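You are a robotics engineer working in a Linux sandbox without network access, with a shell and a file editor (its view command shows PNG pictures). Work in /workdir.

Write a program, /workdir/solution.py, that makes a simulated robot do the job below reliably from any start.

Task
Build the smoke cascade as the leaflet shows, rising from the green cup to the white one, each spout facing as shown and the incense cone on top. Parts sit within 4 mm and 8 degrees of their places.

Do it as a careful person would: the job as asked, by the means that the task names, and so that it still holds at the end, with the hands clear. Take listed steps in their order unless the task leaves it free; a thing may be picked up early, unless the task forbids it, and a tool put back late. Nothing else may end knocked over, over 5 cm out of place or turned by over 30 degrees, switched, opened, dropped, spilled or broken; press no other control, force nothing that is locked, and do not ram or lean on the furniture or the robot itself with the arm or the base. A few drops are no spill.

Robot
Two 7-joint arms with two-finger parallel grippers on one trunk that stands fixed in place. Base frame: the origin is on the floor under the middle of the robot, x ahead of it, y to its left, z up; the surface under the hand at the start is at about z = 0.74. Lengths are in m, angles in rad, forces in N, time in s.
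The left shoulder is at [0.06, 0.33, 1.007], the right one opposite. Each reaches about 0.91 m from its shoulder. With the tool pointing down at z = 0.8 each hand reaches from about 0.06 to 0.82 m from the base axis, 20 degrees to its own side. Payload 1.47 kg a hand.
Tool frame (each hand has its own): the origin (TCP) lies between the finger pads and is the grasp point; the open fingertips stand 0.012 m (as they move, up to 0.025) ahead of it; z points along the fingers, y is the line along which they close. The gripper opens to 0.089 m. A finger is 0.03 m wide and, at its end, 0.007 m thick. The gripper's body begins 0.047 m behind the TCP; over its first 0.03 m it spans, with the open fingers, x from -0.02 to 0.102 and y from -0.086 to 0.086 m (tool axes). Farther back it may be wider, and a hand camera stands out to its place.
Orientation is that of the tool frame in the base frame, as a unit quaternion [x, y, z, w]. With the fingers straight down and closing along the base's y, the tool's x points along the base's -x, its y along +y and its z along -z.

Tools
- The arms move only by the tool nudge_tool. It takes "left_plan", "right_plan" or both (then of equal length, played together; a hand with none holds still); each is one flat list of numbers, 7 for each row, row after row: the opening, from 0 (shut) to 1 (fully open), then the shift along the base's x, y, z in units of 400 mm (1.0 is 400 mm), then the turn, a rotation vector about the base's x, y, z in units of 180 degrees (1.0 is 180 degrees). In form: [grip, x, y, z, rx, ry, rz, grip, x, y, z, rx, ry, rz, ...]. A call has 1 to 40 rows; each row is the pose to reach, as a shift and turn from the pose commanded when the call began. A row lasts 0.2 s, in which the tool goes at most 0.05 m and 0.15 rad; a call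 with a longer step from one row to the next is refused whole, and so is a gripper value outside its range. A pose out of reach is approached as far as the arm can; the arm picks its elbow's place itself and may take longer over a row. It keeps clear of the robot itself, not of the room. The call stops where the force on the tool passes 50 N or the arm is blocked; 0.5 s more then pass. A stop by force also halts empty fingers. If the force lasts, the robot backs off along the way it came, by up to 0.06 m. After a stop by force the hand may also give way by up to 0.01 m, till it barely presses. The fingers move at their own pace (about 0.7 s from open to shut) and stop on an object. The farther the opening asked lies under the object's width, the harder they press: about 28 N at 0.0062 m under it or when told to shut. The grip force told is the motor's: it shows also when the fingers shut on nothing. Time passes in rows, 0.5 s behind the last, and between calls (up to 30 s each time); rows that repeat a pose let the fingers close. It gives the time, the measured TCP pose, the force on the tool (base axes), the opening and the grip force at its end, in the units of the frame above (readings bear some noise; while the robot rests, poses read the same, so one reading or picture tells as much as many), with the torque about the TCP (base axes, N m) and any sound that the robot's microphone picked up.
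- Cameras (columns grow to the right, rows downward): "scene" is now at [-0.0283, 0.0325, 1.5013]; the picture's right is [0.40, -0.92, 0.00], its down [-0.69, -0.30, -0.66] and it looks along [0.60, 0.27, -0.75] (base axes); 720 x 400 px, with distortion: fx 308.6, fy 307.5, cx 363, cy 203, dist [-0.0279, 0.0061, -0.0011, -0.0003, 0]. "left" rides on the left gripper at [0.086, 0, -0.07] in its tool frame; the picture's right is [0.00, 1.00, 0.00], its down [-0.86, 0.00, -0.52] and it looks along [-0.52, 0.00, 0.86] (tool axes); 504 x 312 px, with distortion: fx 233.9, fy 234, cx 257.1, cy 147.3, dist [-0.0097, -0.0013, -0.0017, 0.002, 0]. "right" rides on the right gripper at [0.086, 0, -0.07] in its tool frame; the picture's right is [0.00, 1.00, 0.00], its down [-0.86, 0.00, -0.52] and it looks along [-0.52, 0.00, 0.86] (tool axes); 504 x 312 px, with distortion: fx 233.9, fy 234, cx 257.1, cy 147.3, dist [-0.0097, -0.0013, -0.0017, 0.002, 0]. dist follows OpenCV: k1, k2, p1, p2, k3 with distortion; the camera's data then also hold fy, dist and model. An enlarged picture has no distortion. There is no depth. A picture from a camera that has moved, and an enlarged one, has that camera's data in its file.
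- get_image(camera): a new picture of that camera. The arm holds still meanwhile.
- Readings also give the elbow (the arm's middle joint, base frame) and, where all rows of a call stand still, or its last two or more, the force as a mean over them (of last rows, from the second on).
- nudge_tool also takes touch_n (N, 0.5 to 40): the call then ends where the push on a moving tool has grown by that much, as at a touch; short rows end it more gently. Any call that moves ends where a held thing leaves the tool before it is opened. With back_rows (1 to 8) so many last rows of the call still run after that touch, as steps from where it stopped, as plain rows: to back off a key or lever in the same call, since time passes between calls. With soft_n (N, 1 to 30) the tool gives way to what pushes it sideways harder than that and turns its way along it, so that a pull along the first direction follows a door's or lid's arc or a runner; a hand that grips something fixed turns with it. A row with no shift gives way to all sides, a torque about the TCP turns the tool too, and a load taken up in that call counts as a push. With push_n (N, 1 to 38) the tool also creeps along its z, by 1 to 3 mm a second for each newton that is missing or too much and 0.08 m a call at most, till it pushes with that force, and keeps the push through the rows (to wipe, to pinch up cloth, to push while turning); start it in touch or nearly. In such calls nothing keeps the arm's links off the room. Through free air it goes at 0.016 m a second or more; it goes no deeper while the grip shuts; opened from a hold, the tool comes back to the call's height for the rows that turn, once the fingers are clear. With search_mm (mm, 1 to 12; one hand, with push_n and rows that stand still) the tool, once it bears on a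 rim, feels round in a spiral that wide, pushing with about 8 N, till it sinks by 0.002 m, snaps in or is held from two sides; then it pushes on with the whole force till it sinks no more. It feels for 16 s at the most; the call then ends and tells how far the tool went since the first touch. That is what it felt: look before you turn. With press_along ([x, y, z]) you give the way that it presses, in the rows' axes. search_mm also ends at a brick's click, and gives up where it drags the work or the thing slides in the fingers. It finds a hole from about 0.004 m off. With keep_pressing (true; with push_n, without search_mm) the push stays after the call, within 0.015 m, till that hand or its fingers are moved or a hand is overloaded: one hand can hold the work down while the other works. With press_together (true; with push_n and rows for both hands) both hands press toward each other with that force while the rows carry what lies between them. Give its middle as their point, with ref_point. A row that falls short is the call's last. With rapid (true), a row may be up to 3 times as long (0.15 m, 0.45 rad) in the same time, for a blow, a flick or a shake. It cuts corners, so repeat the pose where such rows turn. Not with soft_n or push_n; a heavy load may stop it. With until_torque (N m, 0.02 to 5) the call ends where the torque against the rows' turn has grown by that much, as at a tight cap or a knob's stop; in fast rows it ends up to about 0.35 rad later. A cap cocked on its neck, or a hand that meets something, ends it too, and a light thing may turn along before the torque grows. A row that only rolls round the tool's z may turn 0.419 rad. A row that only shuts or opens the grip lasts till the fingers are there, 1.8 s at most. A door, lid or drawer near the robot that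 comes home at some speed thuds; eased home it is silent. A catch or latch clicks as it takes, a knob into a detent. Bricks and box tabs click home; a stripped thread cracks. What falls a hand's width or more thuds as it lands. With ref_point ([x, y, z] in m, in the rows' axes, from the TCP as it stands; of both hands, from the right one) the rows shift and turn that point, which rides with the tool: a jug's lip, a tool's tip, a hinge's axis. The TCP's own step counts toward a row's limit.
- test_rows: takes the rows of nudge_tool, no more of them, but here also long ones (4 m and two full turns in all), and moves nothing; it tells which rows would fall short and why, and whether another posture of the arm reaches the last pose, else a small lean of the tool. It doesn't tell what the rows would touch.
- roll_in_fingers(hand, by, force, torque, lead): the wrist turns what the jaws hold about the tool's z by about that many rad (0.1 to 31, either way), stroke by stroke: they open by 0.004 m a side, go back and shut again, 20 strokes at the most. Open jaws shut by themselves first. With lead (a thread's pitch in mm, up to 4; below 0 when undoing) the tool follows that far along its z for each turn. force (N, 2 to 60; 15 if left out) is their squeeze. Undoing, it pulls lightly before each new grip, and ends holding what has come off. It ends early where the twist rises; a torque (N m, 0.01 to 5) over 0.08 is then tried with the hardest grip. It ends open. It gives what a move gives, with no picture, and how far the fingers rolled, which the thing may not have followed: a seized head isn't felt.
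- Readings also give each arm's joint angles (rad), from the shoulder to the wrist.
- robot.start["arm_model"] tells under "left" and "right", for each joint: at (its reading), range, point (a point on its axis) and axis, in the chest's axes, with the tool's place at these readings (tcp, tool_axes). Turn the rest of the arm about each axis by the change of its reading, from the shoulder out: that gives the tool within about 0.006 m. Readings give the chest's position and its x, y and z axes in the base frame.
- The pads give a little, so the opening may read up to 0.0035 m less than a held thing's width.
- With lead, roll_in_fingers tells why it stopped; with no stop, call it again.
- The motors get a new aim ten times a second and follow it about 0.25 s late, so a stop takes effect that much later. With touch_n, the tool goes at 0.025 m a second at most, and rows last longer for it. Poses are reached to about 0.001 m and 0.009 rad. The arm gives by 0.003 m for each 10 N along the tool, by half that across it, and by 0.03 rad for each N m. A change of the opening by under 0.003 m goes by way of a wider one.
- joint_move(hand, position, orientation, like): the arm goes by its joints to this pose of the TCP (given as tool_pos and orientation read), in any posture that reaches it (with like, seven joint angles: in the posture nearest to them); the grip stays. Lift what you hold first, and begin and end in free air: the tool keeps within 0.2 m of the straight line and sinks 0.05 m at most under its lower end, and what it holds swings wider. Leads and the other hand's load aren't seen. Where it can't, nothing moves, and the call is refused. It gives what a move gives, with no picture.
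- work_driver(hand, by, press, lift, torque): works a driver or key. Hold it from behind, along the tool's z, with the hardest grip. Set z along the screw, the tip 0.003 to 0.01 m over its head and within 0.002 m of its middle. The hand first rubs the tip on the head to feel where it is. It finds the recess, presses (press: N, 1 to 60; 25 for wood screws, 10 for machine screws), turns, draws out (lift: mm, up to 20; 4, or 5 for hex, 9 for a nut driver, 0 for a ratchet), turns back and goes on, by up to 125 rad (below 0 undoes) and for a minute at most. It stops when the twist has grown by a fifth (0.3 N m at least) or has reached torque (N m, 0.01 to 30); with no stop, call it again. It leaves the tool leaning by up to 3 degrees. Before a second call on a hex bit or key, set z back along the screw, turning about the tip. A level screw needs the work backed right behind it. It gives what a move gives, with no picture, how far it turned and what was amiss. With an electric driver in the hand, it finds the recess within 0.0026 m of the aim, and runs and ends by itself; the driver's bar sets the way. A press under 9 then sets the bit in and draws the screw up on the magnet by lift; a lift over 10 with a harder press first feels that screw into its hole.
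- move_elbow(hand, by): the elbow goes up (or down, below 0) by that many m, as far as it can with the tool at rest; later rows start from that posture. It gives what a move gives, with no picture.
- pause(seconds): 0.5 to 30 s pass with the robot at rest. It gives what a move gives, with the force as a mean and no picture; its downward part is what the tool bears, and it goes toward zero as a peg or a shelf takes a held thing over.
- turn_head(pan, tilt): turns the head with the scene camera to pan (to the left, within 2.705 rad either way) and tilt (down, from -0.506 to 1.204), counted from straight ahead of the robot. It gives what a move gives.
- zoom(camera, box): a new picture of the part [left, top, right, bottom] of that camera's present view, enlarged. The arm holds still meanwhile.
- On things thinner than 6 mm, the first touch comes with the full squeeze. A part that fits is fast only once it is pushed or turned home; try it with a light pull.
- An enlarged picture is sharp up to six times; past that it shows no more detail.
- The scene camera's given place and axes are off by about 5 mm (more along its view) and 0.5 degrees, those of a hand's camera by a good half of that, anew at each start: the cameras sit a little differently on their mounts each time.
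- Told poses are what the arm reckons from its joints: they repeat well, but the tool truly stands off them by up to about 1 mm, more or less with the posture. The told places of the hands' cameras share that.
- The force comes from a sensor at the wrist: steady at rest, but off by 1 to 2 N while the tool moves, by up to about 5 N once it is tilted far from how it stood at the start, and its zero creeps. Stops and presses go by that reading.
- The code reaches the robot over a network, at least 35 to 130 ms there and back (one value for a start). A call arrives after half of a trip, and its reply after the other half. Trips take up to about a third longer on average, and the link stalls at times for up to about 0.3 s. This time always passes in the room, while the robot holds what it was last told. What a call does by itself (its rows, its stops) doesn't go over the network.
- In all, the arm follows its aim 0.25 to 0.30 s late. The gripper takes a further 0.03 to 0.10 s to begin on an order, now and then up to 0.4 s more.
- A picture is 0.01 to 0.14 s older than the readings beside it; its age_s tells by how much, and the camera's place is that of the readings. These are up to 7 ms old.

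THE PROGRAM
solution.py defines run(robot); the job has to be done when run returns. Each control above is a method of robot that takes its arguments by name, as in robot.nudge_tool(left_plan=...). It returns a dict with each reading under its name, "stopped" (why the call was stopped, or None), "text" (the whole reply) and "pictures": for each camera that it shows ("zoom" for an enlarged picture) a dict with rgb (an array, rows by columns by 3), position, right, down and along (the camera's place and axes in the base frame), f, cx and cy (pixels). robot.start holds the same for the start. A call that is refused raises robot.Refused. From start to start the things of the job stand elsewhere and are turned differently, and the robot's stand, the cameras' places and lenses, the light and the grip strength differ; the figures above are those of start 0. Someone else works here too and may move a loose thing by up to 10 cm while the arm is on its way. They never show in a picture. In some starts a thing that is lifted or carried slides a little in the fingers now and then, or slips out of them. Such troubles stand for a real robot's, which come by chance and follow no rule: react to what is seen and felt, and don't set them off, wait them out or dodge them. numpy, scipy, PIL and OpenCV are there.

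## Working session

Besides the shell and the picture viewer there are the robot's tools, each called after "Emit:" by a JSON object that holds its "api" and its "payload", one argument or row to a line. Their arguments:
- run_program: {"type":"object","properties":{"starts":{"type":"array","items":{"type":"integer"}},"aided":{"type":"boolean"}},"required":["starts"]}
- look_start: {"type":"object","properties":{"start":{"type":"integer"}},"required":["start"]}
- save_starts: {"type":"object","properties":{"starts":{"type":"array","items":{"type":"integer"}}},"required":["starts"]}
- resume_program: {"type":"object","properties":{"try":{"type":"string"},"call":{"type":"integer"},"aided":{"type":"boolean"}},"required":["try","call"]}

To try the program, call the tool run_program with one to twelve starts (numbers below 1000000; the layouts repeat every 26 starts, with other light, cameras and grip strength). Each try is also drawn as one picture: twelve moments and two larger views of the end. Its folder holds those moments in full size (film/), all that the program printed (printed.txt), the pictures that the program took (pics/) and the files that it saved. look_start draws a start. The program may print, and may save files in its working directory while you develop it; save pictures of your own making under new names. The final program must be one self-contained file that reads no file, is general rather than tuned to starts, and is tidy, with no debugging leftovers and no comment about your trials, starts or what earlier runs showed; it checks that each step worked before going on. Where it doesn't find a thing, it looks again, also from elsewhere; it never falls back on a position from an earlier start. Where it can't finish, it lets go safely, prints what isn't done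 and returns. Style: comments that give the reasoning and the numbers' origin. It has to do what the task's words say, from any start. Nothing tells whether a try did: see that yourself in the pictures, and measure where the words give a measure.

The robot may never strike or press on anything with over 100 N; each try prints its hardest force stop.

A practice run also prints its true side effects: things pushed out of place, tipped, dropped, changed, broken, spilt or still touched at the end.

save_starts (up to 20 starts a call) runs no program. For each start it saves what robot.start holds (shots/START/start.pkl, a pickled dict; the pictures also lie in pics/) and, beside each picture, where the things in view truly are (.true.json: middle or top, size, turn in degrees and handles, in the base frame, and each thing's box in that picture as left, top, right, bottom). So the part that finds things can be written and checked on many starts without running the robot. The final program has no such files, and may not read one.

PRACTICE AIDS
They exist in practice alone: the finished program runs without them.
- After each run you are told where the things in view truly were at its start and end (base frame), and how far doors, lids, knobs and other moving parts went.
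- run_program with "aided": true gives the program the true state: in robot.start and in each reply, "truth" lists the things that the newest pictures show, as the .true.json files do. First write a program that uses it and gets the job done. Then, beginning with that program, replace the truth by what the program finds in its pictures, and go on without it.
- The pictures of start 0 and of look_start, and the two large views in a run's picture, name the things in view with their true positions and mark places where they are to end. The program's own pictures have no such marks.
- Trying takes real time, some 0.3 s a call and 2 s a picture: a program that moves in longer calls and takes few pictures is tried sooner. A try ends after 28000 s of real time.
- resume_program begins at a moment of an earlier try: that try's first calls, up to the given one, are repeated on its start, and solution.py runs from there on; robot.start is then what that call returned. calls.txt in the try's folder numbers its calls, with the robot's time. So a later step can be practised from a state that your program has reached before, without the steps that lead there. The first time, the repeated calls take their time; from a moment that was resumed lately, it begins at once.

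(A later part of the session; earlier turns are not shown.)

```bash
cd /workdir/dev; sed -n 1,380p src/f_job.py
```

```text
# ---------------------------------------------------------------- the job

CLEAR = 0.015       # the gap kept on the way, beyond each thing's doubt
ABOVE = 0.04        # the height kept on the way: more than that of a loose part, known or not
HOVER = 0.045       # the height over a grasp from which a part is looked at

# Patches (ahead, left, half depth, half width) that cover the table round the basin. The head's
# camera enlarges each about four times, which shows the cone some 20 pixels wide.
TILES = [(x, y, 0.16, 0.28) for x in (-0.13, 0.15) for y in (-0.25, 0.25)]

# The part is at pose start, the tool takes it at start @ hold with the fingers width apart, and
# place is where on the table it is put down again (None if it goes to its goal).
Plan = collections.namedtuple("Plan", "cost arm start hold width place")
NO_PLAN = Plan(np.inf, *[None] * 5)


class Builder:
    def __init__(self, robot):
        self.robot, self.bench = robot, Bench()
        self.troubles = Trouble, robot.Refused
        self.arms = [Arm(robot, side) for side in ("left", "right")]
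        self.arm = None             # the arm at work; the other one rests
        self.spots = []             # places that are known to be on the table
        self.hemmed_in = None       # a part that has to be got out before the building goes on
        self.shaken = False         # whether a mishap may have upset the cascade

    def load(self):
        return self.arm and self.arm.load

    # ------------------------------------------------------------ getting about

    def route(self, arm, end):
        """The poses by way of which the arm and its load get to the end, clear of all things."""
        cloud = self.bench.cloud()

        def fits(T, room):
            return arm.posture(T)[0] > 0.005 and (arm.room(T, cloud) > room).all()

        def free(A, B, room):
            return all(fits(T, room) for T in arm.line(A, B, 0.012, 0.12)[::-1])

        def exits(E):
            """Open places next to one end of the way, and the cost of the detour. On the way
            out the hand comes no nearer to things than it is; straight up it may skim by."""
            inward = unit((arm.shoulder - E[:3, 3]) * [1, 1, 0])
            aside = np.cross(UP, inward)
            sides = 0 * UP, 0.06 * inward, 0.14 * inward, 0.07 * aside, -0.07 * aside
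            near, low = np.minimum(arm.room(E, cloud) - MM, (CLEAR, ABOVE))
            for up, side in itertools.product((0, 0.025, 0.05, 0.08, 0.12, 0.17, 0.23), sides):
                T, room = shifted(E, UP * up + side), (near if side.any() else min(near, 0), low)
                if fits(T, (CLEAR, ABOVE)) and free(E, T, room):
                    yield T, up + 1.5 * norm(side)

        if apart(arm.aim, end)[0] < 0.03 and free(arm.aim, end, (3 * MM, 3 * MM)):
            return []
        # A load's box may cut into a neighbour; then it leaves as the hand came, straight up.
        ways_out = list(exits(arm.aim)) or [(shifted(arm.aim, UP * 0.1), 0)]
        pairs = itertools.product(ways_out, exits(end))
        for (A, _), (B, _) in sorted(pairs, key=lambda pair: pair[0][1] + pair[1][1]):
            if free(A, B, (CLEAR, ABOVE)):
                return [A, B]
        arm.failed.append((end, 10))
        raise Trouble(f"no way is free for the {arm.side} arm")

    def go(self, arm, end):
        for T in self.route(arm, end) + [end]:
            if (apart(T, arm.aim) > (0.5 * MM, 0.3 * DEG)).any():
                arm.move(T)

    def park(self):
        if self.arm:
            self.go(self.arm, self.arm.rest)
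            self.arm = None

    def use(self, arm, afresh=False):
        """Makes this the arm at work. One whose first joint nears its stop starts afresh."""
        if afresh or self.arm is not arm or abs(arm.reading("joint angles")[0]) > 2.2:
            if self.load():         # it is only drawn in and lifted, so as to stay over the table
                out = (arm.aim[:3, 3] - arm.shoulder) * [1, 1, 0]
                point = arm.shoulder + unit(out) * min(norm(out), 0.5) + UP * 0.06
                self.go(arm, tool_at(point, yaw_of(arm.aim @ DOWN)))
            else:
                self.park()
            self.arm = arm
            arm.ready()

    def travel(self, arm, T):
        self.use(arm)
        self.go(arm, T)

    # ------------------------------------------------------------ looking

    def scene_views(self, centre, patches):
        """Pictures from the head of patches of the table, given as in TILES."""
        self.park()
        camera, bearing = self.robot.start["pictures"]["scene"], np.arctan2(centre[1], centre[0])
        # The head is 0.76 m above the table.
        self.robot.turn_head(pan=float(bearing), tilt=float(np.arctan2(0.76, norm(centre[:2]))))
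        T = camera_pose(self.robot.get_image(camera="scene")["pictures"]["scene"])
        views = []
        for x, y, dx, dy in patches:
            corners = grid((x - dx, x + dx), (y - dy, y + dy), (0, ABOVE))
            box = box_round(camera, T, apply(upright(*centre[:2], TABLE, bearing), corners))
            picture = self.robot.zoom(camera="scene", box=box)["pictures"]["zoom"]
            views.append(View(picture, camera_pose(picture)))
        return views

    def hand_views(self, point, radius, ignore=()):
        """Pictures of what lies within radius of a point, as many as are asked for, each from
        a side at least 30 degrees from the others. Near and easily reached views come first."""
        options, taken = [], []
        arms, yaws = [self.arm] if self.load() else self.arms, np.arange(16) * np.pi / 8
        for arm, yaw, tilt, far in itertools.product(arms, yaws, (0, 0.3, -0.3), (0, 0.08, 0.16)):
            # The point is put above the picture's middle, since the fingers show below it, and
            # farther off than a held stem reaches.
            T, sight = tool_at((0, 0, 0), yaw, tilt), np.array([0, -0.15, 1])
            T = shifted(T, point - apply(T @ MOUNT, sight * (0.17 + radius + far)))
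            if arm.reaches(T, spare=0.025) and not arm.failures_near(T):
                effort = apart(T, arm.aim)[0] + 0.1 * arm.roll_to(T) + 0.3 * (arm is not self.arm)
                options.append((effort + 0.5 * abs(tilt) + 4 * far, arm, T))
        for _, arm, T in sorted(options, key=first):
            eye = apply(T, MOUNT[:3, 3])
            if (all(unit(eye - point) @ other < 0.85 for other in taken)
                    and (arm.room(T, self.bench.cloud()) > (CLEAR + 0.005, ABOVE + 0.02)).all()
                    and not blocked(eye, point, self.bench.cloud(ignore))):
                taken.append(unit(eye - point))
                self.travel(arm, T)
                yield arm.look(ball(point, radius))

    def inspect(self, thing):
        """A close look at a standing thing, from a second side if need be; False if it isn't
        seen. Rough neighbours that show in the picture are brought up to date too."""
        bench = self.bench
        point, radius = thing.middle(), thing.radius + 0.025 + thing.doubt
        if thing is bench.leaflet:  # it is too big for a picture, so its nearer corner is taken
            corners, radius = apply(thing.pose, [(0.02, 0.14, 0.04), (0.02, -0.14, 0.04)]), 0.16
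            point = min(corners, key=lambda p: min(norm(p - arm.shoulder) for arm in self.arms))
        need = GOOD if thing.on or thing in (bench.basin, bench.leaflet) else SURE
        for view in itertools.islice(self.hand_views(point, radius, bench.family(thing)), 2):
            if bench.track(view, thing, need):
                for other in bench.known([thing]):
                    whole = view.shows(apply(other.pose, other.corners)).all()
                    if whole and other.is_rough() and not other.on:
                        bench.track(view, other, SURE)
                return True
        return False

    def examine(self, part):
        """Close looks from two sides at a part that may lie any way, and on anything."""
        bench, views = self.bench, []
        for view in itertools.islice(self.hand_views(part.middle(), part.radius + 0.03, [part]), 2):
            views.append(view)
            for base in bench.known(bench.parts + [bench.leaflet]):
                if norm((part.middle() - base.middle())[:2]) < 0.12:
                    bench.track(view, base, SURE)
        return len(views) == 2 and bench.pin_down(views, part)

    def sight(self, thing, point, patch, reach):
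        """Looks for a big thing with the head: at a point, then to either side of it."""
        centres = (apply(upright(0, 0, 0, turn), point) for turn in (0, 0.5, -0.5))
        return any(self.bench.find(self.scene_views(centre, [patch]), thing, centre, reach)
                   for centre in centres)

    def search_for(self, thing, fallen):
        """Looks round the place where a thing last was, then over the whole table with the head,
        then with a hand, patch by patch. What seems to be it is checked from close by."""
        bench = self.bench
        centre = np.r_[bench.basin.middle()[:2], TABLE]
        last = centre if thing.last is None else np.r_[thing.last[:2], TABLE]
        thing.on, thing.doubt = None, ROUGH

        def found(views, spot, reach):
            return (bench.find(views, thing, spot, reach, fallen)
                    and (self.examine(thing) if fallen else self.inspect(thing)))

        def found_near(spot, sides):
            views = self.hand_views(spot, 0.13 + thing.radius / 2, bench.things)
            return any(found([view], spot, 0.2) for view in itertools.islice(views, sides))

        # A thing is pushed aside by 0.1 m at most, and a fallen one seldom bounces farther.
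        if found_near(last, 3):
            return
        if not self.load() and found(self.scene_views(centre, TILES), centre, 0.6):
            return
        spots = level_grid(0.6, 0.2) + centre
        spots = spots[bench.on_table(spots) & (norm(spots - centre) < 0.55)]
        if not any(found_near(spot, 1) for spot in sorted(spots, key=lambda p: norm(p - last))):
            raise Trouble(f"the {thing.name} is not to be seen")

    def relocate(self, thing):
        """For a thing that may not be where it was thought to be."""
        if thing.on:                # its carrier may have been moved
            self.relocate(thing.base())
        elif thing in self.bench.parts and thing.origin is not None:
            known = thing.pose
            for seat in thing.seats_near(thing.last, 0.03):
                thing.pose = seat
                if self.examine(thing):
                    return
            thing.pose = known
        if thing.pose is None or not (stands(thing.pose) and self.inspect(thing)):
            self.search_for(thing, fallen=thing in self.bench.parts)

    def audit(self):
        """Looks at the cascade from two sides, and closely at a part that doesn't show there;
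        one that has left it is to be fitted anew. Dark stems in the dark basin show badly from
        afar, but a stem is either vouched for by its cup or looked at when that is fitted."""
        bench, self.shaken = self.bench, False
        cascade = bench.family(bench.basin)
        top = max(thing.top()[2] for thing in cascade)
        views = self.hand_views(np.r_[bench.basin.middle()[:2], (top + TABLE) / 2], 0.12, cascade)
        views = list(itertools.islice((v for v in views if bench.track(v, bench.basin)), 2))
        if not views:
            raise Trouble("the cascade is not to be seen")
        for part in bench.fitted():
            if part.base() is not bench.basin or not (
                    part.is_stem or bench.in_place(views, part) or self.inspect(part)):
                print(f"The {part.name} is no longer seen in its place.")
                part.on, part.doubt = None, ROUGH

    def stand_by(self, arm):
        """Measures the mount of an arm's camera, and takes the arm to its rest."""
        calibrated = arm.calibrate()
        arm.rise(max(0, arm.rest[2, 3] - arm.aim[2, 3]))
        arm.move(arm.rest)
        if not (calibrated or arm.calibrate()):     # there the fingers have another background
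            print(f"The {arm.side} camera's mount could not be measured; its told place is used.")

    def survey(self):
        """Finds all things from the head, and those that the hands must keep clear of closely."""
        self.park()
        bench = self.bench = Bench()
        # The head starts out turned to the work, and that lies within the arms' reach.
        ahead = apply(upright(0, 0, TABLE, self.robot.start["head pan, tilt"][0]), (0.6, 0, 0))
        if not self.sight(bench.basin, ahead, (0.1, 0, 0.35, 0.45), 0.4):
            raise Trouble("the basin is not to be seen")
        centre, holder = bench.basin.middle(), bench.holder
        if not self.sight(bench.leaflet, centre, (0.15, 0, 0.35, 0.4), 0.5):
            print("The leaflet's stand is not to be seen, so it can't be kept clear of.")
        tiles = self.scene_views(centre, TILES)
        stems_known = bench.find(tiles, holder, centre, 0.55)
        if stems_known:
            stems = apply(holder.pose, holder.skin) + UP * 0.05
            stems_known = bench.sort_stems(max(tiles, key=lambda view: view.shows(stems).sum()))
        for part in bench.parts:
            if not part.is_stem:
                bench.find(tiles, part, centre, 0.6)
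        self.spots = [thing.middle() for thing in bench.known([bench.leaflet])]
        self.relocate(bench.basin)
        if bench.leaflet.is_rough():
            self.inspect(bench.leaflet)
        if holder.is_rough() or not stems_known:
            self.relocate(holder)
        if not stems_known:
            views = self.hand_views(holder.middle() + UP * 0.04, 0.13, bench.family(holder))
            if not any(bench.sort_stems(view) for view in itertools.islice(views, 3)):
                print("The stems are hard to tell apart; each is looked at again when it is taken.")
        for part in bench.parts:
            if part.pose is None:   # only the stems are tall enough to hide a part from the head
                part.last = holder.middle()
                with contextlib.suppress(Trouble):      # it is sought again when its turn comes
                    self.search_for(part, fallen=False)

    # ------------------------------------------------------------ choosing a hold

    def rate(self, arm, T, width, rise, watched, cloud):
        """The cost of having the tool at T, and rise above it; infinite where that can't be.
        It grows with a stretched arm, a wrist near its stop or far to turn, less than 3 mm of
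        room, a hidden view of the watched point, and what has failed before."""
        if not (arm.reaches(T) and arm.reaches(shifted(T, UP * rise))):
            return np.inf
        room = np.inf
        for up in (0, rise / 2, rise):
            near, height = hand_gap(shifted(T, UP * up), width, width + 2 * PLAY, cloud)
            room = min(room, near)
            if room < 0 or height < MM:
                return np.inf
        reach, roll = arm.posture(T)
        hidden = blocked(apply(T, MOUNT[:3, 3]) + UP * rise, watched, cloud)
        return (3 * max(0, 1 - reach / 0.05) + 6 * max(0, abs(roll) - 2.1) ** 2
                + 0.1 * arm.roll_to(T) + 5 * max(0, 1 - room / (3 * MM))
                + 4 * hidden + arm.failures_near(T))

    def best_spin(self, arm, part, place, hold, cloud, at_goal):
        """Of the part's equivalent poses at a place, the best for this hold: (cost, pose)."""
        rise = part.entry + 0.02 if at_goal else HOVER
        watched = apply(place, UP * (part.entry + 2 * MM)) if at_goal else part.top(place)
        poses = (place @ spin for spin in part.spins())
        return min(((self.rate(arm, T @ hold, part.width, rise, watched, cloud), T) for T in poses),
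                   key=first)

    def plan_move(self, part, source, target, to_goal):
        """The best plan that takes a standing part from source to target."""
        cloud, best = self.bench.cloud([part]), NO_PLAN
        # No piece of the hand stands out by more than 0.25 m.
        clouds = [cloud[norm((cloud[:, :3] - T[:3, 3])[:, :2]) < 0.25] for T in (source, target)]
        for (cost, hold), arm in itertools.product(part.holds, self.arms):
            cost += 0.5 * (arm is not self.arm)
            if cost < best.cost:
                here, start = self.best_spin(arm, part, source, hold, clouds[0], False)
                cost += here
            if cost < best.cost:
                there, end = self.best_spin(arm, part, target, hold, clouds[1], to_goal)
                plan = Plan(cost + there, arm, start, hold, part.width, None if to_goal else end)
                best = min(best, plan, key=first)
        return best

    def free_spots(self, part):
        """Places on the table with room for a part and a finger, first those that suit both
        arms, last those within a tilted hand's 0.15 m of a part that is hemmed in. The table is
        convex, so all between two known spots is on it."""
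        def rank(spot):
            crowds = self.hemmed_in and norm(spot - self.hemmed_in.middle()[:2]) < 0.15
            return bool(crowds) + max(norm(spot - arm.shoulder[:2]) for arm in self.arms)

        cloud, room = self.bench.cloud([part])[::5, :2], max(part.radius, 0.03) + 0.025
        spots = {tuple(np.round((a + (b - a) * t)[:2] / 0.04) * 0.04)
                 for a in self.spots for b in self.spots for t in (0, 0.25, 0.5)}
        return sorted((p for p in map(np.array, spots) if norm(cloud - p).min() > room), key=rank)

    def plan(self, part):
        """For a standing part. Where no good hold serves all the way, it gets a stopover on
        the table from which another one does; the second grasp costs 4."""
        best = self.plan_move(part, part.pose, part.goal(), True)
        if best.cost > 8:
            for spot, yaw in itertools.product(self.free_spots(part)[:4], part.yaws):
                stopover = upright(*spot, TABLE, yaw)
                rest = 4 + self.plan_move(part, stopover, part.goal(), True).cost
                if rest < best.cost:
                    plan = self.plan_move(part, part.pose, stopover, False)
                    best = min(best, plan._replace(cost=plan.cost + rest), key=first)
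        return best

    def best_place(self, arm, part, hold, width, T, spots, cloud):
        """Where on the table to put a part that leans as at pose T: (cost, pose). One that
        will still lie is next taken from its top's side, so a tilted hand should fit there."""
        best = np.inf, None
        for (rank, spot), turn in itertools.product(enumerate(spots), np.arange(12) * np.pi / 6):
            place = upright(0, 0, 0, turn) @ T
            place = part.laid(shifted(place, np.r_[spot, 0] - part.middle(place)))
            cost, top = 0.1 * rank, apply(place, UP * part.height)
            if cost < best[0]:
                cost += self.rate(arm, place @ hold, width, HOVER, part.top(place), cloud)
            if cost < best[0] and lean_of(place) > 1:
                onward = tool_at(top + UP * 0.025, np.arctan2(*place[1::-1, 2]), -SLANT)
                rates = [self.rate(taker, onward, width, HOVER, top, cloud) for taker in self.arms]
                cost += min(*rates, 20)
            if cost < best[0]:
                best = cost, place
        return best

    def plan_turn(self, part, gone=()):
        """For a part that has fallen or is in the way: a hold, and a free place to put it down
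        standing, or nearer to that. The things in gone are taken to be out of the way."""
        cloud, spots, best = self.bench.cloud([part, *gone]), self.free_spots(part)[:12], NO_PLAN
        turns = sorted(part.turns(), key=first)
        for (cost, start, hold, width, end), arm in itertools.product(turns, self.arms):
            if cost < best.cost:
                cost += self.rate(arm, start @ hold, width, HOVER, part.middle(), cloud)
            if cost < best.cost:
                there, place = self.best_place(arm, part, hold, width, end, spots, cloud)
                best = min(best, Plan(cost + there, arm, start, hold, width, place), key=first)
        return best

    def plan_drag(self, part, gone=()):
        """For a fallen part that is too near to something for a finger to get between: the arm,
        its tool's pose with the fingertips on the part, and the shift that makes most room.
        The gap has to widen all the way, and by 5 mm at least."""
        cloud, skin = self.bench.cloud([part, *gone]), apply(part.pose, part.skin)
        top = skin[skin[:, 2] > skin[:, 2].max() - MM].mean(0)
        walls = cKDTree(cloud[cloud[:, 2] > skin[:, 2].min() + 3 * MM, :3])
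        # Tilt (degrees) and offset (mm); tilted fingers touch with their lower corners.
        touches = [(0, offset) for offset in (0, 6, -6, 10, -10)]
        touches += [(tilt, -12 * np.sign(tilt)) for tilt in (15, -15, 30, -30)]
        least, best, way = np.inf, None, np.linspace(0, 1, 7)
        for shift in circle(0.03, 0, 16):       # a finger needs 0.018 m with its backing and play
            gaps = np.array([walls.query(skin + shift * t)[0].min() for t in way])
            if stands(part.pose) or (gaps < (gaps[0] + 5 * MM) * way).any():
```

```bash
cd /workdir/dev; sed -n 380,760p src/f_job.py
```

```text
            if stands(part.pose) or (gaps < (gaps[0] + 5 * MM) * way).any():
                continue
            yaws = np.arctan2(shift[1], shift[0]) + np.arange(4) * np.pi / 2
            for (tilt, offset), arm, yaw in itertools.product(touches, self.arms, yaws):
                T = pinch(top, yaw, tilt * DEG, SHUT, offset * MM, 0)
                cost = abs(tilt) / 10 + abs(offset) / 6 - 300 * gaps[-1]
                for t in way[::3]:
                    if cost < least:
                        cost += self.rate(arm, shifted(T, shift * t), SHUT, HOVER, top, cloud)
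                if cost < least:
                    least, best = cost, (arm, T, shift)
        return best

    # ------------------------------------------------------------ handling

    def drag(self, part, arm, T, shift):
        """Draws a part into the open, if the fingertips meet it within 5 mm of its height."""
        arm.open_to(SHUT)
        self.travel(arm, shifted(T, UP * 0.02))
        if abs(arm.lower(0.03, force=3) - 0.01) > 5 * MM:
            arm.failed.append((T, 10))
            raise Trouble(f"the {part.name} is not felt where it was seen")
        arm.rise(-1.5 * MM)         # this presses with 3 to 5 N, so that it follows the fingers
        arm.move(shifted(arm.aim, shift), step=5 * MM)
        self.bench.set(part, shifted(part.pose, shift), ROUGH)
        arm.rise(HOVER)

    def last_look(self, arm, part, start):
        """Whether the part under the hand is as the plan has it, to 6 mm and 0.15 rad."""
        bench, part.pose = self.bench, start
        if stands(start):
            view = arm.look(ball(part.top() - UP * 0.012, 0.045))
            seen = bench.track(view, part)
            if seen:
                part.pose = bench.faced(view, part, part.pose, otherwise=part.pose)
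        else:       # two pictures have placed it better than this slanting one could
            view = arm.look(ball(part.top(), part.radius + 0.02))
            seen = bench.settle(view, part, start, 4 * MM, 0.05)[1] > 0.3
        if not seen:
            part.doubt = ROUGH
        return (seen and norm(part.top() - part.top(start)) < 6 * MM
                and apart(start, part.pose)[1] < 0.15)

    def pick(self, part, plan):
        """Takes a part up; False if a last look shows that it needs a new plan."""
        _, arm, start, hold, width, _ = plan
        if abs(arm.opening - width - 2 * PLAY) > MM:
            arm.open_to(width + 2 * PLAY)
        self.travel(arm, shifted(start @ hold, UP * HOVER))
        if not self.last_look(arm, part, start):
            if part.is_rough():     # next time, a hold with another view is preferred
                arm.failed.append((start @ hold, 1))
            return False
        # How far the hand may stop short, how far under the part's width the fingers are sent,
        # and how far over it they may stop.
        if stands(start):
            short, under, over = 1.5 * MM, SQUEEZE, 2.5 * MM
        else:       # the fingertips go down to the table, and the part may settle between them
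            short, under, over = 4 * MM, 20 * MM, 6 * MM
        grasp = part.pose @ hold
        arm.move(shifted(grasp, UP * 0.025))
        left = arm.lower(0.025, force=4)    # twice what the force reading is off by in motion
        if left > short:
            arm.failed.append((grasp, 10))
            raise Trouble(f"the hand met something on its way down to the {part.name}")
        arm.open_to(max(width - under, 0))
        if not arm.squeezes() or arm.width() > width + over:
            shut = arm.width()
            arm.failed.append((grasp, 10))
            arm.open_to(width + 2 * PLAY)
            raise Trouble(f"the fingers shut to {shut / MM:.1f} mm and missed the {part.name}")
        arm.load, arm.grip = part, inv(shifted(grasp, UP * left)) @ part.pose
        part.origin = part.pose if stands(start) else None
        part.pose = part.on = None
        arm.rise(0.028, step=0.008)         # slowly, out of a hole that is 20 mm deep at most
        return True

    def check_grip(self, arm, view, margin):
        """Measures how the part lies between the pads. They leave it free to slide in their
        own plane and to turn about the closing line. A big change is believed only if it
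        matches better by margin, for one edge of a stem's dark end can pass for the other."""
        part, expected = arm.load, arm.held()
        if not arm.squeezes():
            raise Trouble(f"the {part.name} has slipped out of the fingers")
        shots, is_cup = [(view, part.mesh, view.hand[:-1])], part in self.bench.cups
        # At the middle of the contact: y along the closing line, z downward in the pads' plane.
        frame = arm.aim @ pose((0, 0, fingertip(part.width) - 7 * MM))
        _, closing, along, point = frame[:3].T
        frame = turned(frame, swing(along, np.cross(closing, np.cross(closing, UP))), point)

        # One picture can hardly tell a part that sits lower from one that sits farther away.
        # It is gravity that makes parts slide, so the fit is much freer down than across.
        def slid(T, up=1.8 * MM, down=6 * MM, turn=0.04, step=0.6 * MM):
            shifts = grid((-step, 0, step), [0], np.arange(-up, down + step / 2, step))
            shifts = shifts @ frame[:3, :3].T
            turns = np.linspace(-turn, turn, 2 * int(turn * part.height / step / 2 + 1) + 1)
            T = best_of(shots, [turned(T, closing * a, point) for a in turns], shifts, step)
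            if is_cup:      # a slanting pad may miss a scallop, and the cup turns
                poses = [T @ upright(0, 0, 0, a * turn) for a in np.linspace(-0.8, 0.8, 9)]
                T = best_of(shots, poses, shifts, step)
            return T

        starts = expected, slid(expected), slid(slid(expected, 0.015, 0.015, 0.2, 1.5 * MM))
        spin = 3 if is_cup else 0.5 if part.is_stem else 0
        slack = np.array([0.06 * MM, 0.1 * MM, 2 * MM, 0.1 * DEG, 2 * DEG, spin * DEG])
        fits = [fit(shots, start, frame, slack, expected) for start in starts]
        scores = np.array([match(view, part.mesh, T, view.hand[:-1])[0] for T in fits])
        if max(scores) < GOOD:
            raise Trouble(f"the {part.name} is not to be seen between the fingers")
        T = fits[np.argmax(scores - margin * np.array([0, 0.25, 1]))]
        arm.grip, view.hand[-1] = inv(arm.aim) @ T, (part.mesh, T)

    def approach(self, arm):
        """Brings the load over its place, a little aside where it would hide what it is to
        enter; returns the turn about the part's axis that was chosen."""
        part, cloud = arm.load, self.bench.cloud()
        cost, T = self.best_spin(arm, part, part.goal(), inv(arm.grip), cloud, True)
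        tool, options = T @ inv(arm.grip), []
        mouth = apply(part.goal(), circle(5, part.entry / MM, 4) * MM)
        back = unit(tool[:3, 0] * [-1, -1, 0])
        for up, aside in itertools.product((12, 20, 30, 45, 60), (0, 12, 25, 40)):      # mm
            over = shifted(tool, UP * (part.entry + up * MM) + back * aside * MM)
            if arm.reaches(over) and (not aside or arm.room(over, cloud)[0] > 4 * MM):
                seen = in_sight(apply(over, MOUNT[:3, 3]), mouth, [(part.mesh, over @ arm.grip)])
                options.append((up + aside + 30 * (~seen).sum(), over))
        if cost == np.inf or not options:
            raise Trouble(f"the {part.name} can't be put in place as it is held")
        self.travel(arm, min(options, key=first)[1])
        return inv(part.goal()) @ T

    def aim_at_place(self, arm):
        """Looks at the load and at what it is to enter in one picture, so that the camera's own
        error drops out; after a change of over 5 mm or 3 degrees it lines up and looks anew.
        Returns the pose that the load is to have, or None if the cascade has come apart."""
        part, looked_round = arm.load, False
        for _ in range(6):
            spin = self.approach(arm)
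            mouth, before = apply(part.goal(), UP * part.entry), arm.held()
            view = arm.look(np.vstack([ball(mouth, 0.032), apply(before, part.corners * 1.2)]))
            self.check_grip(arm, view, margin=0.2)
            if not (self.bench.track(view, part.support) or looked_round):
                self.relocate(part.support)
                looked_round = True
                if self.next_part() is not part:
                    return None
            elif (norm(apply(part.goal(), UP * part.entry) - mouth) < 5 * MM
                  and apart(before, arm.held())[1] < 0.06):
                return part.goal() @ spin
        raise Trouble(f"the {part.name} can't be lined up with its place")

    def insert(self, arm):
        """Fits the load to its support and lets go. It is home when it meets resistance at the
        right height; after any other end the hand backs off and looks again."""
        part, taken = arm.load, arm.grip
        # Heights are known to 2.5 mm, and a part that is three quarters in can't miss.
        short = max(2.5 * MM, part.entry / 4)
        # A picture is least sure along its line of sight, so further tries feel along that,
        # in steps that the 1.8 mm wide bevel of a hole's mouth bridges.
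        for offset in (0, 0, 2, -2, 3.5, -3.5):
            place = self.aim_at_place(arm)
            if place is None:
                return
            home = shifted(place @ inv(arm.grip), unit(arm.aim[:3, 0] * [1, 1, 0]) * offset * MM)
            for up in (0.008, 0.002):
                arm.move(shifted(home, UP * (part.entry + up)), step=0.015)
            zero = arm.force()
            if -2.5 * MM < arm.ease(home[2, 3], zero) < short and self.seated(arm, short):
                self.release(arm, place)
                self.check_place(arm, part)
                return
            if arm.ease(max(home[2, 3] + part.entry, arm.measured()[2, 3]) + 0.003, zero) > MM:
                self.release(arm, arm.held())
                raise Trouble(f"the {part.name} sticks")
            arm.grip = taken        # lest a wrong fit of the grip be handed on
        raise Trouble(f"the {part.name} does not go home")

    def seated(self, arm, short):
        """Whether the load, still held, stands straight and at most short too high, which a
        picture tells to 1.5 mm. A part that gives way between the pads lets the hand sink too."""
        part, grip = arm.load, arm.grip
        arm.rise(arm.measured()[2, 3] - arm.aim[2, 3])      # this takes the push off
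        view = arm.look(apply(arm.held(), part.corners * 1.3))
        view.hand.insert(0, (part.support.mesh, part.support.pose))
        self.check_grip(arm, view, margin=0.25)             # less of the part shows now
        off, arm.grip = inv(part.goal()) @ arm.held(), grip
        return lean_of(off) < 8 * DEG and abs(off[2, 3]) < short + 1.5 * MM

    def check_place(self, arm, part):
        """A part counts as fitted once a picture shows it in its place, out of the hand."""
        bench, view = self.bench, arm.look(ball(part.top() - UP * 0.012, 0.045))
        bench.track(view, bench.basin if part in bench.cups else part.support)
        part.pose = part.goal()
        if not (bench.track(view, part) and part.at_goal()):
            raise Trouble(f"the {part.name} is not seen in its place")
        part.pose, part.on = part.goal(), part.support

    def release(self, arm, T):
        """Lets go of the load, which is at pose T, and goes straight up."""
        part, arm.load = arm.load, None
        self.bench.set(part, T, MM)
        arm.open_to(arm.width() + 2 * PLAY)
        arm.rise(HOVER, step=0.012)

    def set_down(self, arm, place):
        """Puts the load on the table by touch, since it may have slid in the fingers."""
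        part = arm.load
        self.travel(arm, shifted(place @ inv(arm.grip), UP * 0.02))
        arm.lower(0.03, force=3)
        if lean_of(place) < (part.rights + 5) * DEG:
            place = upright(*place[:2, 3], TABLE, yaw_of(place))
        self.release(arm, place)
        part.doubt = ROUGH          # a look will show how it has come to rest

    def put_away(self, arm):
        """Puts the load down on a free spot, standing if it hangs about upright."""
        part, T = arm.load, arm.held()
        if lean_of(T) < 25 * DEG:
            T = upright(0, 0, 0, yaw_of(T))
        spots, cloud = self.free_spots(part), self.bench.cloud()
        _, place = self.best_place(arm, part, inv(arm.grip), arm.width(), T, spots, cloud)
        if place is None:
            raise Trouble(f"there is no room to put the {part.name} down")
        self.set_down(arm, place)

    # ------------------------------------------------------------ step by step

    def next_part(self):
        missing = (part for part in self.bench.parts if part.on is not part.support)
        return self.hemmed_in or next(missing, None)

    def carry_out(self, part, plan):
        if self.pick(part, plan):
            if part is self.hemmed_in:
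                self.hemmed_in = None
            if plan.place is not None:
                self.set_down(plan.arm, plan.place)

    def fetch(self, part):
        """Takes a part up for fitting, or else stands it up, or else makes room round it."""
        for other in self.bench.known([part]):
            # The open fingers and their linkage reach 0.09 m to either side.
            if other.is_rough() and other.distance(part.middle()) < 0.09:
                look = self.inspect if stands(other.pose) else self.examine
                look(other.base())
        plan = self.plan(part) if stands(part.pose) and not self.hemmed_in else NO_PLAN
        if plan is NO_PLAN:
            plan = self.plan_turn(part)
        if plan is NO_PLAN:
            self.make_room(part)
        else:
            self.carry_out(part, plan)

    def in_the_way(self, part):
        """As few parts as will do whose removal lets a part be taken or dragged; none if that
        doesn't help. The fitted ones are the first to be spared, then the farthest."""
        def frees(gone):
            return self.plan_drag(part, gone) or self.plan_turn(part, gone) is not NO_PLAN

        others = [other for other in self.bench.known([part]) if other in self.bench.parts]
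        others.sort(key=lambda other: (other.on is other.support, other.distance(part.middle())))
        needed = others if frees(others) else []
        for spared in needed[::-1]:
            rest = [other for other in needed if other is not spared]
            if frees(rest):
                needed = rest
        return needed

    def make_room(self, part):
        """Drags a part out of a tight place, or else clears away what is in the way."""
        self.hemmed_in, drag = part, self.plan_drag(part)
        if drag:
            self.drag(part, *drag)
        else:
            self.clear_away(self.in_the_way(part))

    def clear_away(self, parts):
        """Puts the first of these parts that has a free hold elsewhere, unless it first needs a
        close look. The cascade is undone from its top."""
        fitted = self.bench.fitted()
        for part in (fitted[-1] if part in fitted else part for part in parts):
            if part.is_rough():
                self.relocate(part)
                return
            plan = self.plan_turn(part)
            if plan is not NO_PLAN:
                self.carry_out(part, plan)
                return
        raise Trouble(f"no room can be made to get at the {self.next_part().name}")

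    def advance(self, part):
        """Does the next thing for a part, by where it is now."""
        parts, fitted = self.bench.parts, self.bench.fitted()
        if self.load() is part and lean_of(self.arm.held()) < 25 * DEG:
            self.insert(self.arm)
        elif self.load():
            self.put_away(self.arm)
        elif part.pose is None or part.is_rough():
            self.relocate(part)
        elif part.at_goal():
            part.pose, part.on, self.hemmed_in = part.goal(), part.support, None
        elif self.shaken and fitted and stands(part.pose):
            self.audit()
        elif fitted and parts.index(fitted[-1]) > parts.index(part):    # keep the leaflet's order
            self.clear_away(fitted[-1:])
        else:
            self.fetch(part)

    def recover(self, part, again):
        """After a step that failed. A part that is still held gets one more try, with the
        arm in a fresh posture, and after that a new hold."""
        arm = self.arm
        if not self.load():
            part.doubt = ROUGH
        elif not arm.squeezes():
            arm.load = None
        else:
            self.use(arm, afresh=True)
            if again:
                self.put_away(arm)

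    def build(self):
        """A part takes two or three steps, so 150 of them, and eight failures with one part,
        leave ample room for mishaps."""
        failures, failed = collections.Counter(), False
        for _ in range(150):
            part = self.next_part()
            try:
                if failed:
                    failed = False
                    self.recover(part, again=failures[part] > 1)
                self.advance(part)
            except self.troubles as trouble:
                failures[part] += 1
                failed = self.shaken = True
                if failures[part] == 8:
                    raise
                print(f"Trying again: {trouble}.")
            if self.next_part() is None:
                self.persist(self.audit)
            if self.next_part() is None:
                return
        raise Trouble("it takes too many steps")

    def persist(self, step, *args):
        """Gives a step three tries; the arms keep away from poses where they have failed."""
        for _ in range(2):
            try:
                return step(*args)
            except self.troubles as trouble:
                print(f"Trying again: {trouble}.")
        return step(*args)

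    def wind_up(self):
        """Leaves the hands empty and clear of the work."""
        arm = self.arm
        if self.load() and arm.squeezes():
            with contextlib.suppress(*self.troubles):
                self.put_away(arm)
        if self.load() and arm.squeezes():      # then it goes onto whatever is under it
            for _ in range(4):
                if arm.lower(0.1, force=3) > 3 * MM:
                    break
            self.release(arm, arm.held())
        self.park()


def run(robot):
    builder = Builder(robot)
    try:
        for arm in builder.arms:
            builder.persist(builder.stand_by, arm)
        builder.persist(builder.survey)
        builder.build()
    except Exception as error:      # whatever it is, the hands are still to be emptied
        print(f"Stopped: {error}.")
    try:
        builder.persist(builder.wind_up)
    except builder.troubles as trouble:
        print(f"The arm is not parked: {trouble}.")
    missing = [part.name for part in builder.bench.parts if part.on is not part.support]
    print(f"Not fitted: {', '.join(missing)}." if missing else "The smoke cascade is built.")
```

```bash
cd /workdir/dev; cat src/c_vision.py; cat q8.py show.py lib.py
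```

```text
# ---------------------------------------------------------------- pictures
# A body is a (mesh, pose). A shot is a (view, mesh, the bodies that may hide some of it).

NO_SHIFT = np.zeros((1, 3))


def camera_pose(picture):
    """The camera's pose; its told axes are rounded, so they are squared up."""
    T = pose(picture["position"])
    u, _, vt = np.linalg.svd(np.stack([picture[k] for k in ("right", "down", "along")], 1))
    T[:3, :3] = u @ vt
    return T


def box_round(camera, T, points):
    """The zoom box, of the picture's own shape, that shows the points from camera pose T.
    It enlarges six times at most, since there is no more detail to be had."""
    size = np.array(camera["rgb"].shape[1::-1])
    q = apply(inv(T), points)
    uv = q[:, :2] / np.maximum(q[:, 2:], 0.01) * camera["f"] + [camera["cx"], camera["cy"]]
    low, high = np.clip(uv.min(0), 0, size), np.clip(uv.max(0), 0, size)
    half = size / 2 * np.clip(((high - low) / size).max(), 1 / 6, 1)
    middle = np.clip((low + high) / 2, half, size - half)
    return np.r_[middle - half, middle + half].tolist()


def sample(image, uv):
    """An image's values at pixel positions of any shape; zero outside."""
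    flat = uv.astype(np.float32, copy=False).reshape(-1, uv.shape[-2], 2)
    rows = 30000                # OpenCV takes fewer than 2 ** 15 rows at a time
    pieces = [cv2.remap(image, flat[i:i + rows], None, cv2.INTER_LINEAR)
              for i in range(0, len(flat), rows)]
    return np.concatenate(pieces).reshape(uv.shape[:-1] + image.shape[2:])


class View:
    """An enlarged, hence undistorted, picture and the camera's pose for it."""

    def __init__(self, picture, T):
        self.T, self.eye = T, T[:3, 3]
        self.f, self.centre = picture["f"], np.array([picture["cx"], picture["cy"]])
        self.rgb = picture["rgb"].astype(np.float32)
        self.soft = cv2.GaussianBlur(self.rgb, (0, 0), 0.7)     # less the grain of single pixels
        self.size = np.array(self.rgb.shape[1::-1])
        self.hand = []          # bodies: the fingers and what they hold
        self.fields = {}        # what field() has worked out, by blur
        self.grain = 1.0        # scales the contrast under which an edge counts as faint
        self.free = np.full(self.rgb.shape[:2], 1e3, np.float32)    # px from edges struck out

    def project(self, points):
        q = (points - self.eye) @ self.T[:3, :3]
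        return q[..., :2] / np.maximum(q[..., 2:], 0.01) * self.f + self.centre

    def shows(self, points):
        uv = self.project(points)
        return ((uv > 3) & (uv < self.size - 4)).all(-1)

    def scale(self, point):
        """Pixels to the metre at that point."""
        return self.f / max((point - self.eye) @ self.T[:3, 2], 0.05)

    def without(self, outlines, margin):
        """This view with all edges struck out that lie within margin of the outlines."""
        view, free = copy.copy(self), np.ones(self.free.shape, np.uint8)
        for points in outlines:
            for point in points[self.shows(points)]:
                centre = [int(x) for x in self.project(point).round()]
                cv2.circle(free, centre, round(margin * self.scale(point)), 0, -1)
        view.fields, view.free = {}, cv2.distanceTransform(free, cv2.DIST_L2, 3)
        return view

    def field(self, blur):
        """The direction of the colour edges at that blur (px), as cos and sin of twice the
        angle: near length 1 on an edge, whether faint or strong, near 0 on a plain surface."""
        blur = 1.3 ** round(np.log(max(blur, 0.8)) / np.log(1.3))   # few steps, to be used again
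        if blur not in self.fields:
            image = cv2.GaussianBlur(self.rgb, (0, 0), blur)
            # So scaled, a slope reads as the step in grey levels across the edge.
            gx, gy = (cv2.Sobel(image, cv2.CV_32F, *d) * np.float32(0.3 * np.hypot(blur, 1))
                      for d in ((1, 0), (0, 1)))
            xx, yy, xy = (gx * gx).mean(2), (gy * gy).mean(2), (gx * gy).mean(2)
            # A camera's grain is a few grey levels, and more where the picture is bright.
            faint = self.grain * (2.5 + 0.025 * image.mean(2))
            strength = (self.free > blur) / (xx + yy + faint ** 2)
            self.fields[blur] = np.dstack([xx - yy, 2 * xy]) * strength[..., None]
        return self.fields[blur]

    def colour(self, points):
        """The median colour at those points, as logarithms of red, green and blue."""
        points = points[self.shows(points)]
        if not len(points):
            return np.zeros(3)
        return np.log(np.median(sample(self.rgb, self.project(points)), 0) + 5)


def in_sight(eye, points, bodies):
    seen = np.ones(len(points), bool)
    for mesh, T in bodies:
        seen[seen] = ~mesh.hides(apply(inv(T), eye), apply(inv(T), points[seen]))
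    return seen


def outline(view, mesh, T, bodies=(), count=400):
    """Of count points, evenly spread on the edges of a mesh at pose T, those that are in sight,
    and the edges' normals in the picture."""
    eye = apply(inv(T), view.eye)
    front = mesh.facing(eye)[mesh.sides]
    drawn = (front[:, 0] != front[:, 1]) | (mesh.crease & front.any(1))
    ends = mesh.V[np.vstack([mesh.edges[drawn], mesh.lines])]
    along = np.diff(view.project(apply(T, ends)), axis=1)[:, 0]
    length = np.minimum(norm(along), 2000)      # px; an edge may run on behind the camera
    total = np.cumsum(length)
    marks = (np.arange(count) + 0.5) / count * total[-1]
    k = np.searchsorted(total, marks)
    share = ((total[k] - marks) / length[k])[:, None]
    own = ends[k, 0] * share + ends[k, 1] * (1 - share)
    points = apply(T, own)
    seen = ~mesh.hides(eye, own)
    seen[seen] = in_sight(view.eye, points[seen], bodies)
    return points[seen], unit(along[k[seen]])[:, ::-1] * [1, -1]


def agreement(view, points, normals, blur, shifts=NO_SHIFT):
    """How well the picture's edges run along an outline, for each shift of it: 1 if all of it
    lies on clear edges of its own direction, about 0 on a plain or evenly grained surface."""
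    q = ((points - view.eye) @ view.T[:3, :3]).astype(np.float32)
    d = (shifts @ view.T[:3, :3]).astype(np.float32)
    scale = np.float32(view.f) / (q[:, 2] + d[:, 2:])
    uv = np.dstack([(q[:, k] + d[:, k:k + 1]) * scale + np.float32(view.centre[k]) for k in (0, 1)])
    twice = np.stack([normals[:, 0] ** 2 - normals[:, 1] ** 2, 2 * normals.prod(1)], 1)
    # All directions get about the same say, so a stem's short ends count as much as its sides.
    weight = 1 / (1.1 + twice @ twice.mean(0))
    wanted = np.float32(twice.T * weight / weight.sum()).T.ravel()
    return sample(view.field(blur), uv).reshape(len(d), -1) @ wanted


def search(view, mesh, poses, shifts, step, bodies=(), count=150):
    """The agreement for every pose (rows) and shift (columns). The shifts are about step apart,
    so the edges are blurred to be felt from nearly half a step away."""
    scores = np.zeros((len(poses), len(shifts)))
    for row, T in zip(scores, poses):
        points, normals = outline(view, mesh, T, bodies, count)
        if len(points) > count / 15:
            blur = 0.4 * step * view.scale(points.mean(0))
            row[:] = agreement(view, points, normals, blur, shifts)
    return scores


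def best_of(shots, poses, shifts, step):
    scores = sum(search(view, mesh, poses, shifts, step, bodies) for view, mesh, bodies in shots)
    i, j = np.unravel_index(scores.argmax(), scores.shape)
    return shifted(poses[i], shifts[j])


def nearest_edges(view, uv, normals, window):
    """The offsets (px) along the normals to the nearest clear colour edges, and their weights."""
    s = np.arange(-window - 1, window + 1.01, 0.5)
    line = uv[:, None] + normals[:, None] * s[:, None]
    aside = normals[:, None, ::-1] * [1.5, -1.5]
    profile = sum(cv2.remap(view.soft, (line + k * aside).astype(np.float32), None, cv2.INTER_CUBIC,
                            borderMode=cv2.BORDER_REPLICATE) for k in (-1, 0, 1)) / 3
    slope = norm(profile[:, 2:] - profile[:, :-2]) / np.sqrt(3)     # grey levels a pixel
    left, middle, right, s = slope[:, :-2], slope[:, 1:-1], slope[:, 2:], s[2:-2]
    # A slope under 1.5 is grain. From 10 on it is plainly an edge, and the nearest such one wins.
    peak = (middle >= right) & (middle > left)
    merit = peak * np.minimum(middle, 10) * np.exp(-0.8 * (s / window) ** 2)
    at = np.arange(len(uv)), merit.argmax(1)
    a, b, c = left[at], middle[at], right[at]
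    offset = s[at[1]] + np.clip(0.25 * (a - c) / (a - 2 * b + c - 1e-9), -0.5, 0.5)
    return offset, (merit[at] > 0) * (b > 1.5) * b * b / (b * b + 9)


def fit(shots, T, frame, slack, expected=None):
    """The pose near T that lays the outlines of the shots on the edges of their pictures. slack
    says how far it may shift along and turn about the axes of frame, as standard deviations
    from the expected pose (T, unless given). Edges are sought in a narrowing window."""
    home = inv(frame) @ (T if expected is None else expected)
    axes, stiffness = frame[:3, :3].T, 1 / np.maximum(slack, 1e-6) ** 2
    for window in (1.5 * MM, 1.0 * MM, 0.7 * MM, 0.5 * MM, 0.5 * MM):
        rows = []
        for view, mesh, bodies in shots:
            points, normals = outline(view, mesh, T, bodies)
            inside = view.shows(points)
            points, normals = points[inside], normals[inside]
            if len(points) < 10:
                continue
            uv, width = view.project(points), max(2.0, window * view.scale(points.mean(0)))
            moves = list(axes) + [np.cross(axis, points - frame[:3, 3]) for axis in axes]
            slopes = [((view.project(points + 1e-6 * move) - uv) * normals).sum(1) * 1e6
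                      for move in moves]
            edges = nearest_edges(view, uv, normals, width)
            rows.append(np.column_stack([*slopes, *edges, np.full(len(uv), width)]))
        if not rows:
            break
        rows = np.vstack(rows)
        J, (offset, weight, width) = rows[:, :6], rows[:, 6:].T
        gone = inv(frame) @ T @ inv(home)
        gone = np.r_[gone[:3, 3], turn_between(np.eye(4), gone)]
        w = weight
        for _ in range(8):      # least squares; Cauchy's weights shed the edges of other things
            change = np.linalg.solve(J.T @ (J * w[:, None]) + np.diag(stiffness),
                                     J.T @ (w * offset) - stiffness * gone)
            w = weight / (1 + ((offset - J @ change) / (0.25 * width)) ** 2)
        T = frame @ pose(change[:3], change[3:]) @ inv(frame) @ T
    return T


def match(view, mesh, T, bodies=()):
    """The agreement to a quarter of a millimetre, and the share of the outline that shows."""
    whole = len(outline(view, mesh, T)[0])
    points, normals = outline(view, mesh, T, bodies)
    inside = view.shows(points)
    if inside.any():
        inside &= sample(view.free, view.project(points)) > 2
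    if inside.sum() < 10:
        return 0.0, 0.0
    blur = 0.25 * MM * view.scale(points.mean(0))
    return agreement(view, points[inside], normals[inside], blur)[0], inside.sum() / whole
from show import *
import re,multiprocessing as mp
def one(f):
    L=open(f).read().split('\n'); out=[]; V=None; B=Bench()
    for i,l in enumerate(L):
        if ' ease left' in l and ' grip ' in L[i+1] and ' track ' in L[i+2] and ' track ' in L[i+3]:
            k=int(re.search(r'v(\d+) track',L[i+3])[1]); V=V or pickle.load(open(f[:-7]+'log.pkl','rb'))['vis']
            B,N,v=restore(V[k],B); p=N[V[k]['name']]; G=p.pose
            def m(G):
                T=fit([B.shot(v,p,G)],G,pose(p.top(G)),np.array([0.3*MM,0.3*MM,0,0,0,0.2*DEG]))
                return B.match(v,p,T)[0],apart(T,G)[0]*1000
            neg=[m(shifted(G,d))[0] for d in circle(4.5*MM,0,8)]
            out.append((p.name,B.match(v,p,G)[0],*m(G),max(neg),m(shifted(G,-UP*0.006))[0],f.split('/')[3],k))
    return out
fs=[f for f in sorted(glob.glob('/workdir/runs/0[2-4]*/dev.txt')) if int(f.split('/')[3][:3])>=24]
R=sum(mp.Pool(4).map(one,fs),[]); pickle.dump(R,open('/tmp/q8.pkl','wb'))
for n in dict.fromkeys(r[0] for r in R):
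    A=np.array([r[1:6] for r in R if r[0]==n]); print(n,len(A),'raw',np.percentile(A[:,0],[0,10,50]),'fit',np.percentile(A[:,1],[0,5,50]),'moved',A[:,2].max().round(1),'neg',np.percentile(A[:,3],[50,90,100]),'z6',np.percentile(A[:,4],[50,90,100]))
print([r for r in R if r[2]<0.5])
# python3 show.py RUN i j k ... : overlays of logged vision calls
from lib import *
def restore(d,B=None):
    B=B or Bench(); N={t.name:t for t in B.things}
    for n,(P,doubt,on) in d['state'].items(): N[n].pose,N[n].doubt,N[n].on=P,doubt,on and N[on]
    v=View(dict(rgb=cv2.imdecode(d['png'],1),f=d['f'],cx=d['c'][0],cy=d['c'][1]),d['T']); h=d['hand']
    if h:
        v.hand=[(finger_mesh(h['width'],True),h['aim'])]
        if h['load']: v.hand.append((N[h['load']].mesh,h['aim']@h['grip']))
    return B,N,v
def overlay(d,B=None,k=1):
    B,N,v=restore(d,B); t=N[d['name']]; T=d.get('out')
    if T is None: return draw(v,[],k)
    return draw(v,[(t.mesh,T)],k,occ=v.hand[:1] if d['kind']=='grip' else B.blockers(v,t,T) if t.pose is not None else v.hand,count=250)
if __name__=='__main__':
    V=load(sys.argv[1])['vis']; idx=[j for a in sys.argv[2:] for j in (range(*map(int,a.split(':'))) if ':' in a else [int(a)])]; B=Bench()
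    k=1.5 if len(idx)<=4 else 1
    ims=[overlay(V[i],B,k) for i in idx]; ims=[cv2.resize(i,(int(504*k),int(504*k*i.shape[0]/i.shape[1])),interpolation=cv2.INTER_AREA) if i.shape[1]>504*k+2 else i for i in ims]
    sheet(ims,2 if len(idx)<=4 else 3,'/workdir/dev/v.png',labels=[f"{i} {V[i]['kind']} {V[i]['name']}" for i in idx])
import sys,pickle,glob,time,json
sys.path.insert(0,'/workdir/dev')
from sheet import sheet
for _f in sorted(glob.glob('/workdir/dev/src/[a-y]_*.py')): exec(compile(open(_f).read(),_f,'exec'))
np.set_printoptions(precision=2,suppress=True,linewidth=200)
def load(run): return pickle.load(open(sorted(glob.glob(f'/workdir/runs/{run}*/log.pkl'),key=len)[0],'rb'))
def pic(r): return list(r['pictures'].values())[0]
def draw(v,items,k=1,gamma=0.7,occ=(),count=400):
    im=cv2.resize((255*(v.rgb/255.)**gamma).astype(np.uint8),None,fx=k,fy=k,interpolation=cv2.INTER_CUBIC)
    for i,(m,T) in enumerate(items):
        for p in v.project(outline(v,m,T,[o for j,o in enumerate(items) if j!=i]+list(occ),count)[0]):
            if np.abs(p).max()<5000: cv2.circle(im,tuple(np.round(((p+0.5)*k-0.5)*16).astype(int)),10,(255,0,0),-1,cv2.LINE_AA,4)
    return im
def toolT(s,h):
    T=pose(s[h+'_tool_pos']); T[:3,:3]=Rotation.from_quat(s[h+'_orientation']).as_matrix(); return T
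def six(T): return np.r_[T[:3,3]*1000,turn_between(np.eye(4),T)/DEG]
def builder(run,call):
    st=load(run)['states']; st=st[max(k for k in st if k<=call)]
    b=Builder(type('R',(),{'Refused':KeyError,'start':{**st['arms'][0]['reply'],'pictures':st['cams'],'head pan, tilt':[0,0]}})); N={t.name:t for t in b.bench.things}
    for n,(P,d,on,last) in st['things'].items(): N[n].pose,N[n].doubt,N[n].on,N[n].last=P,d,on and N[on],last
    b.spots=st['spots']
    for n,P in st.get('origins',{}).items(): N[n].origin=P
    for a,s in zip(b.arms,st['arms']):
        a.__dict__.update(s); a.load=s['load'] and N[s['load']]
        if st['arm']==a.side: b.arm=a
    return b,N
```

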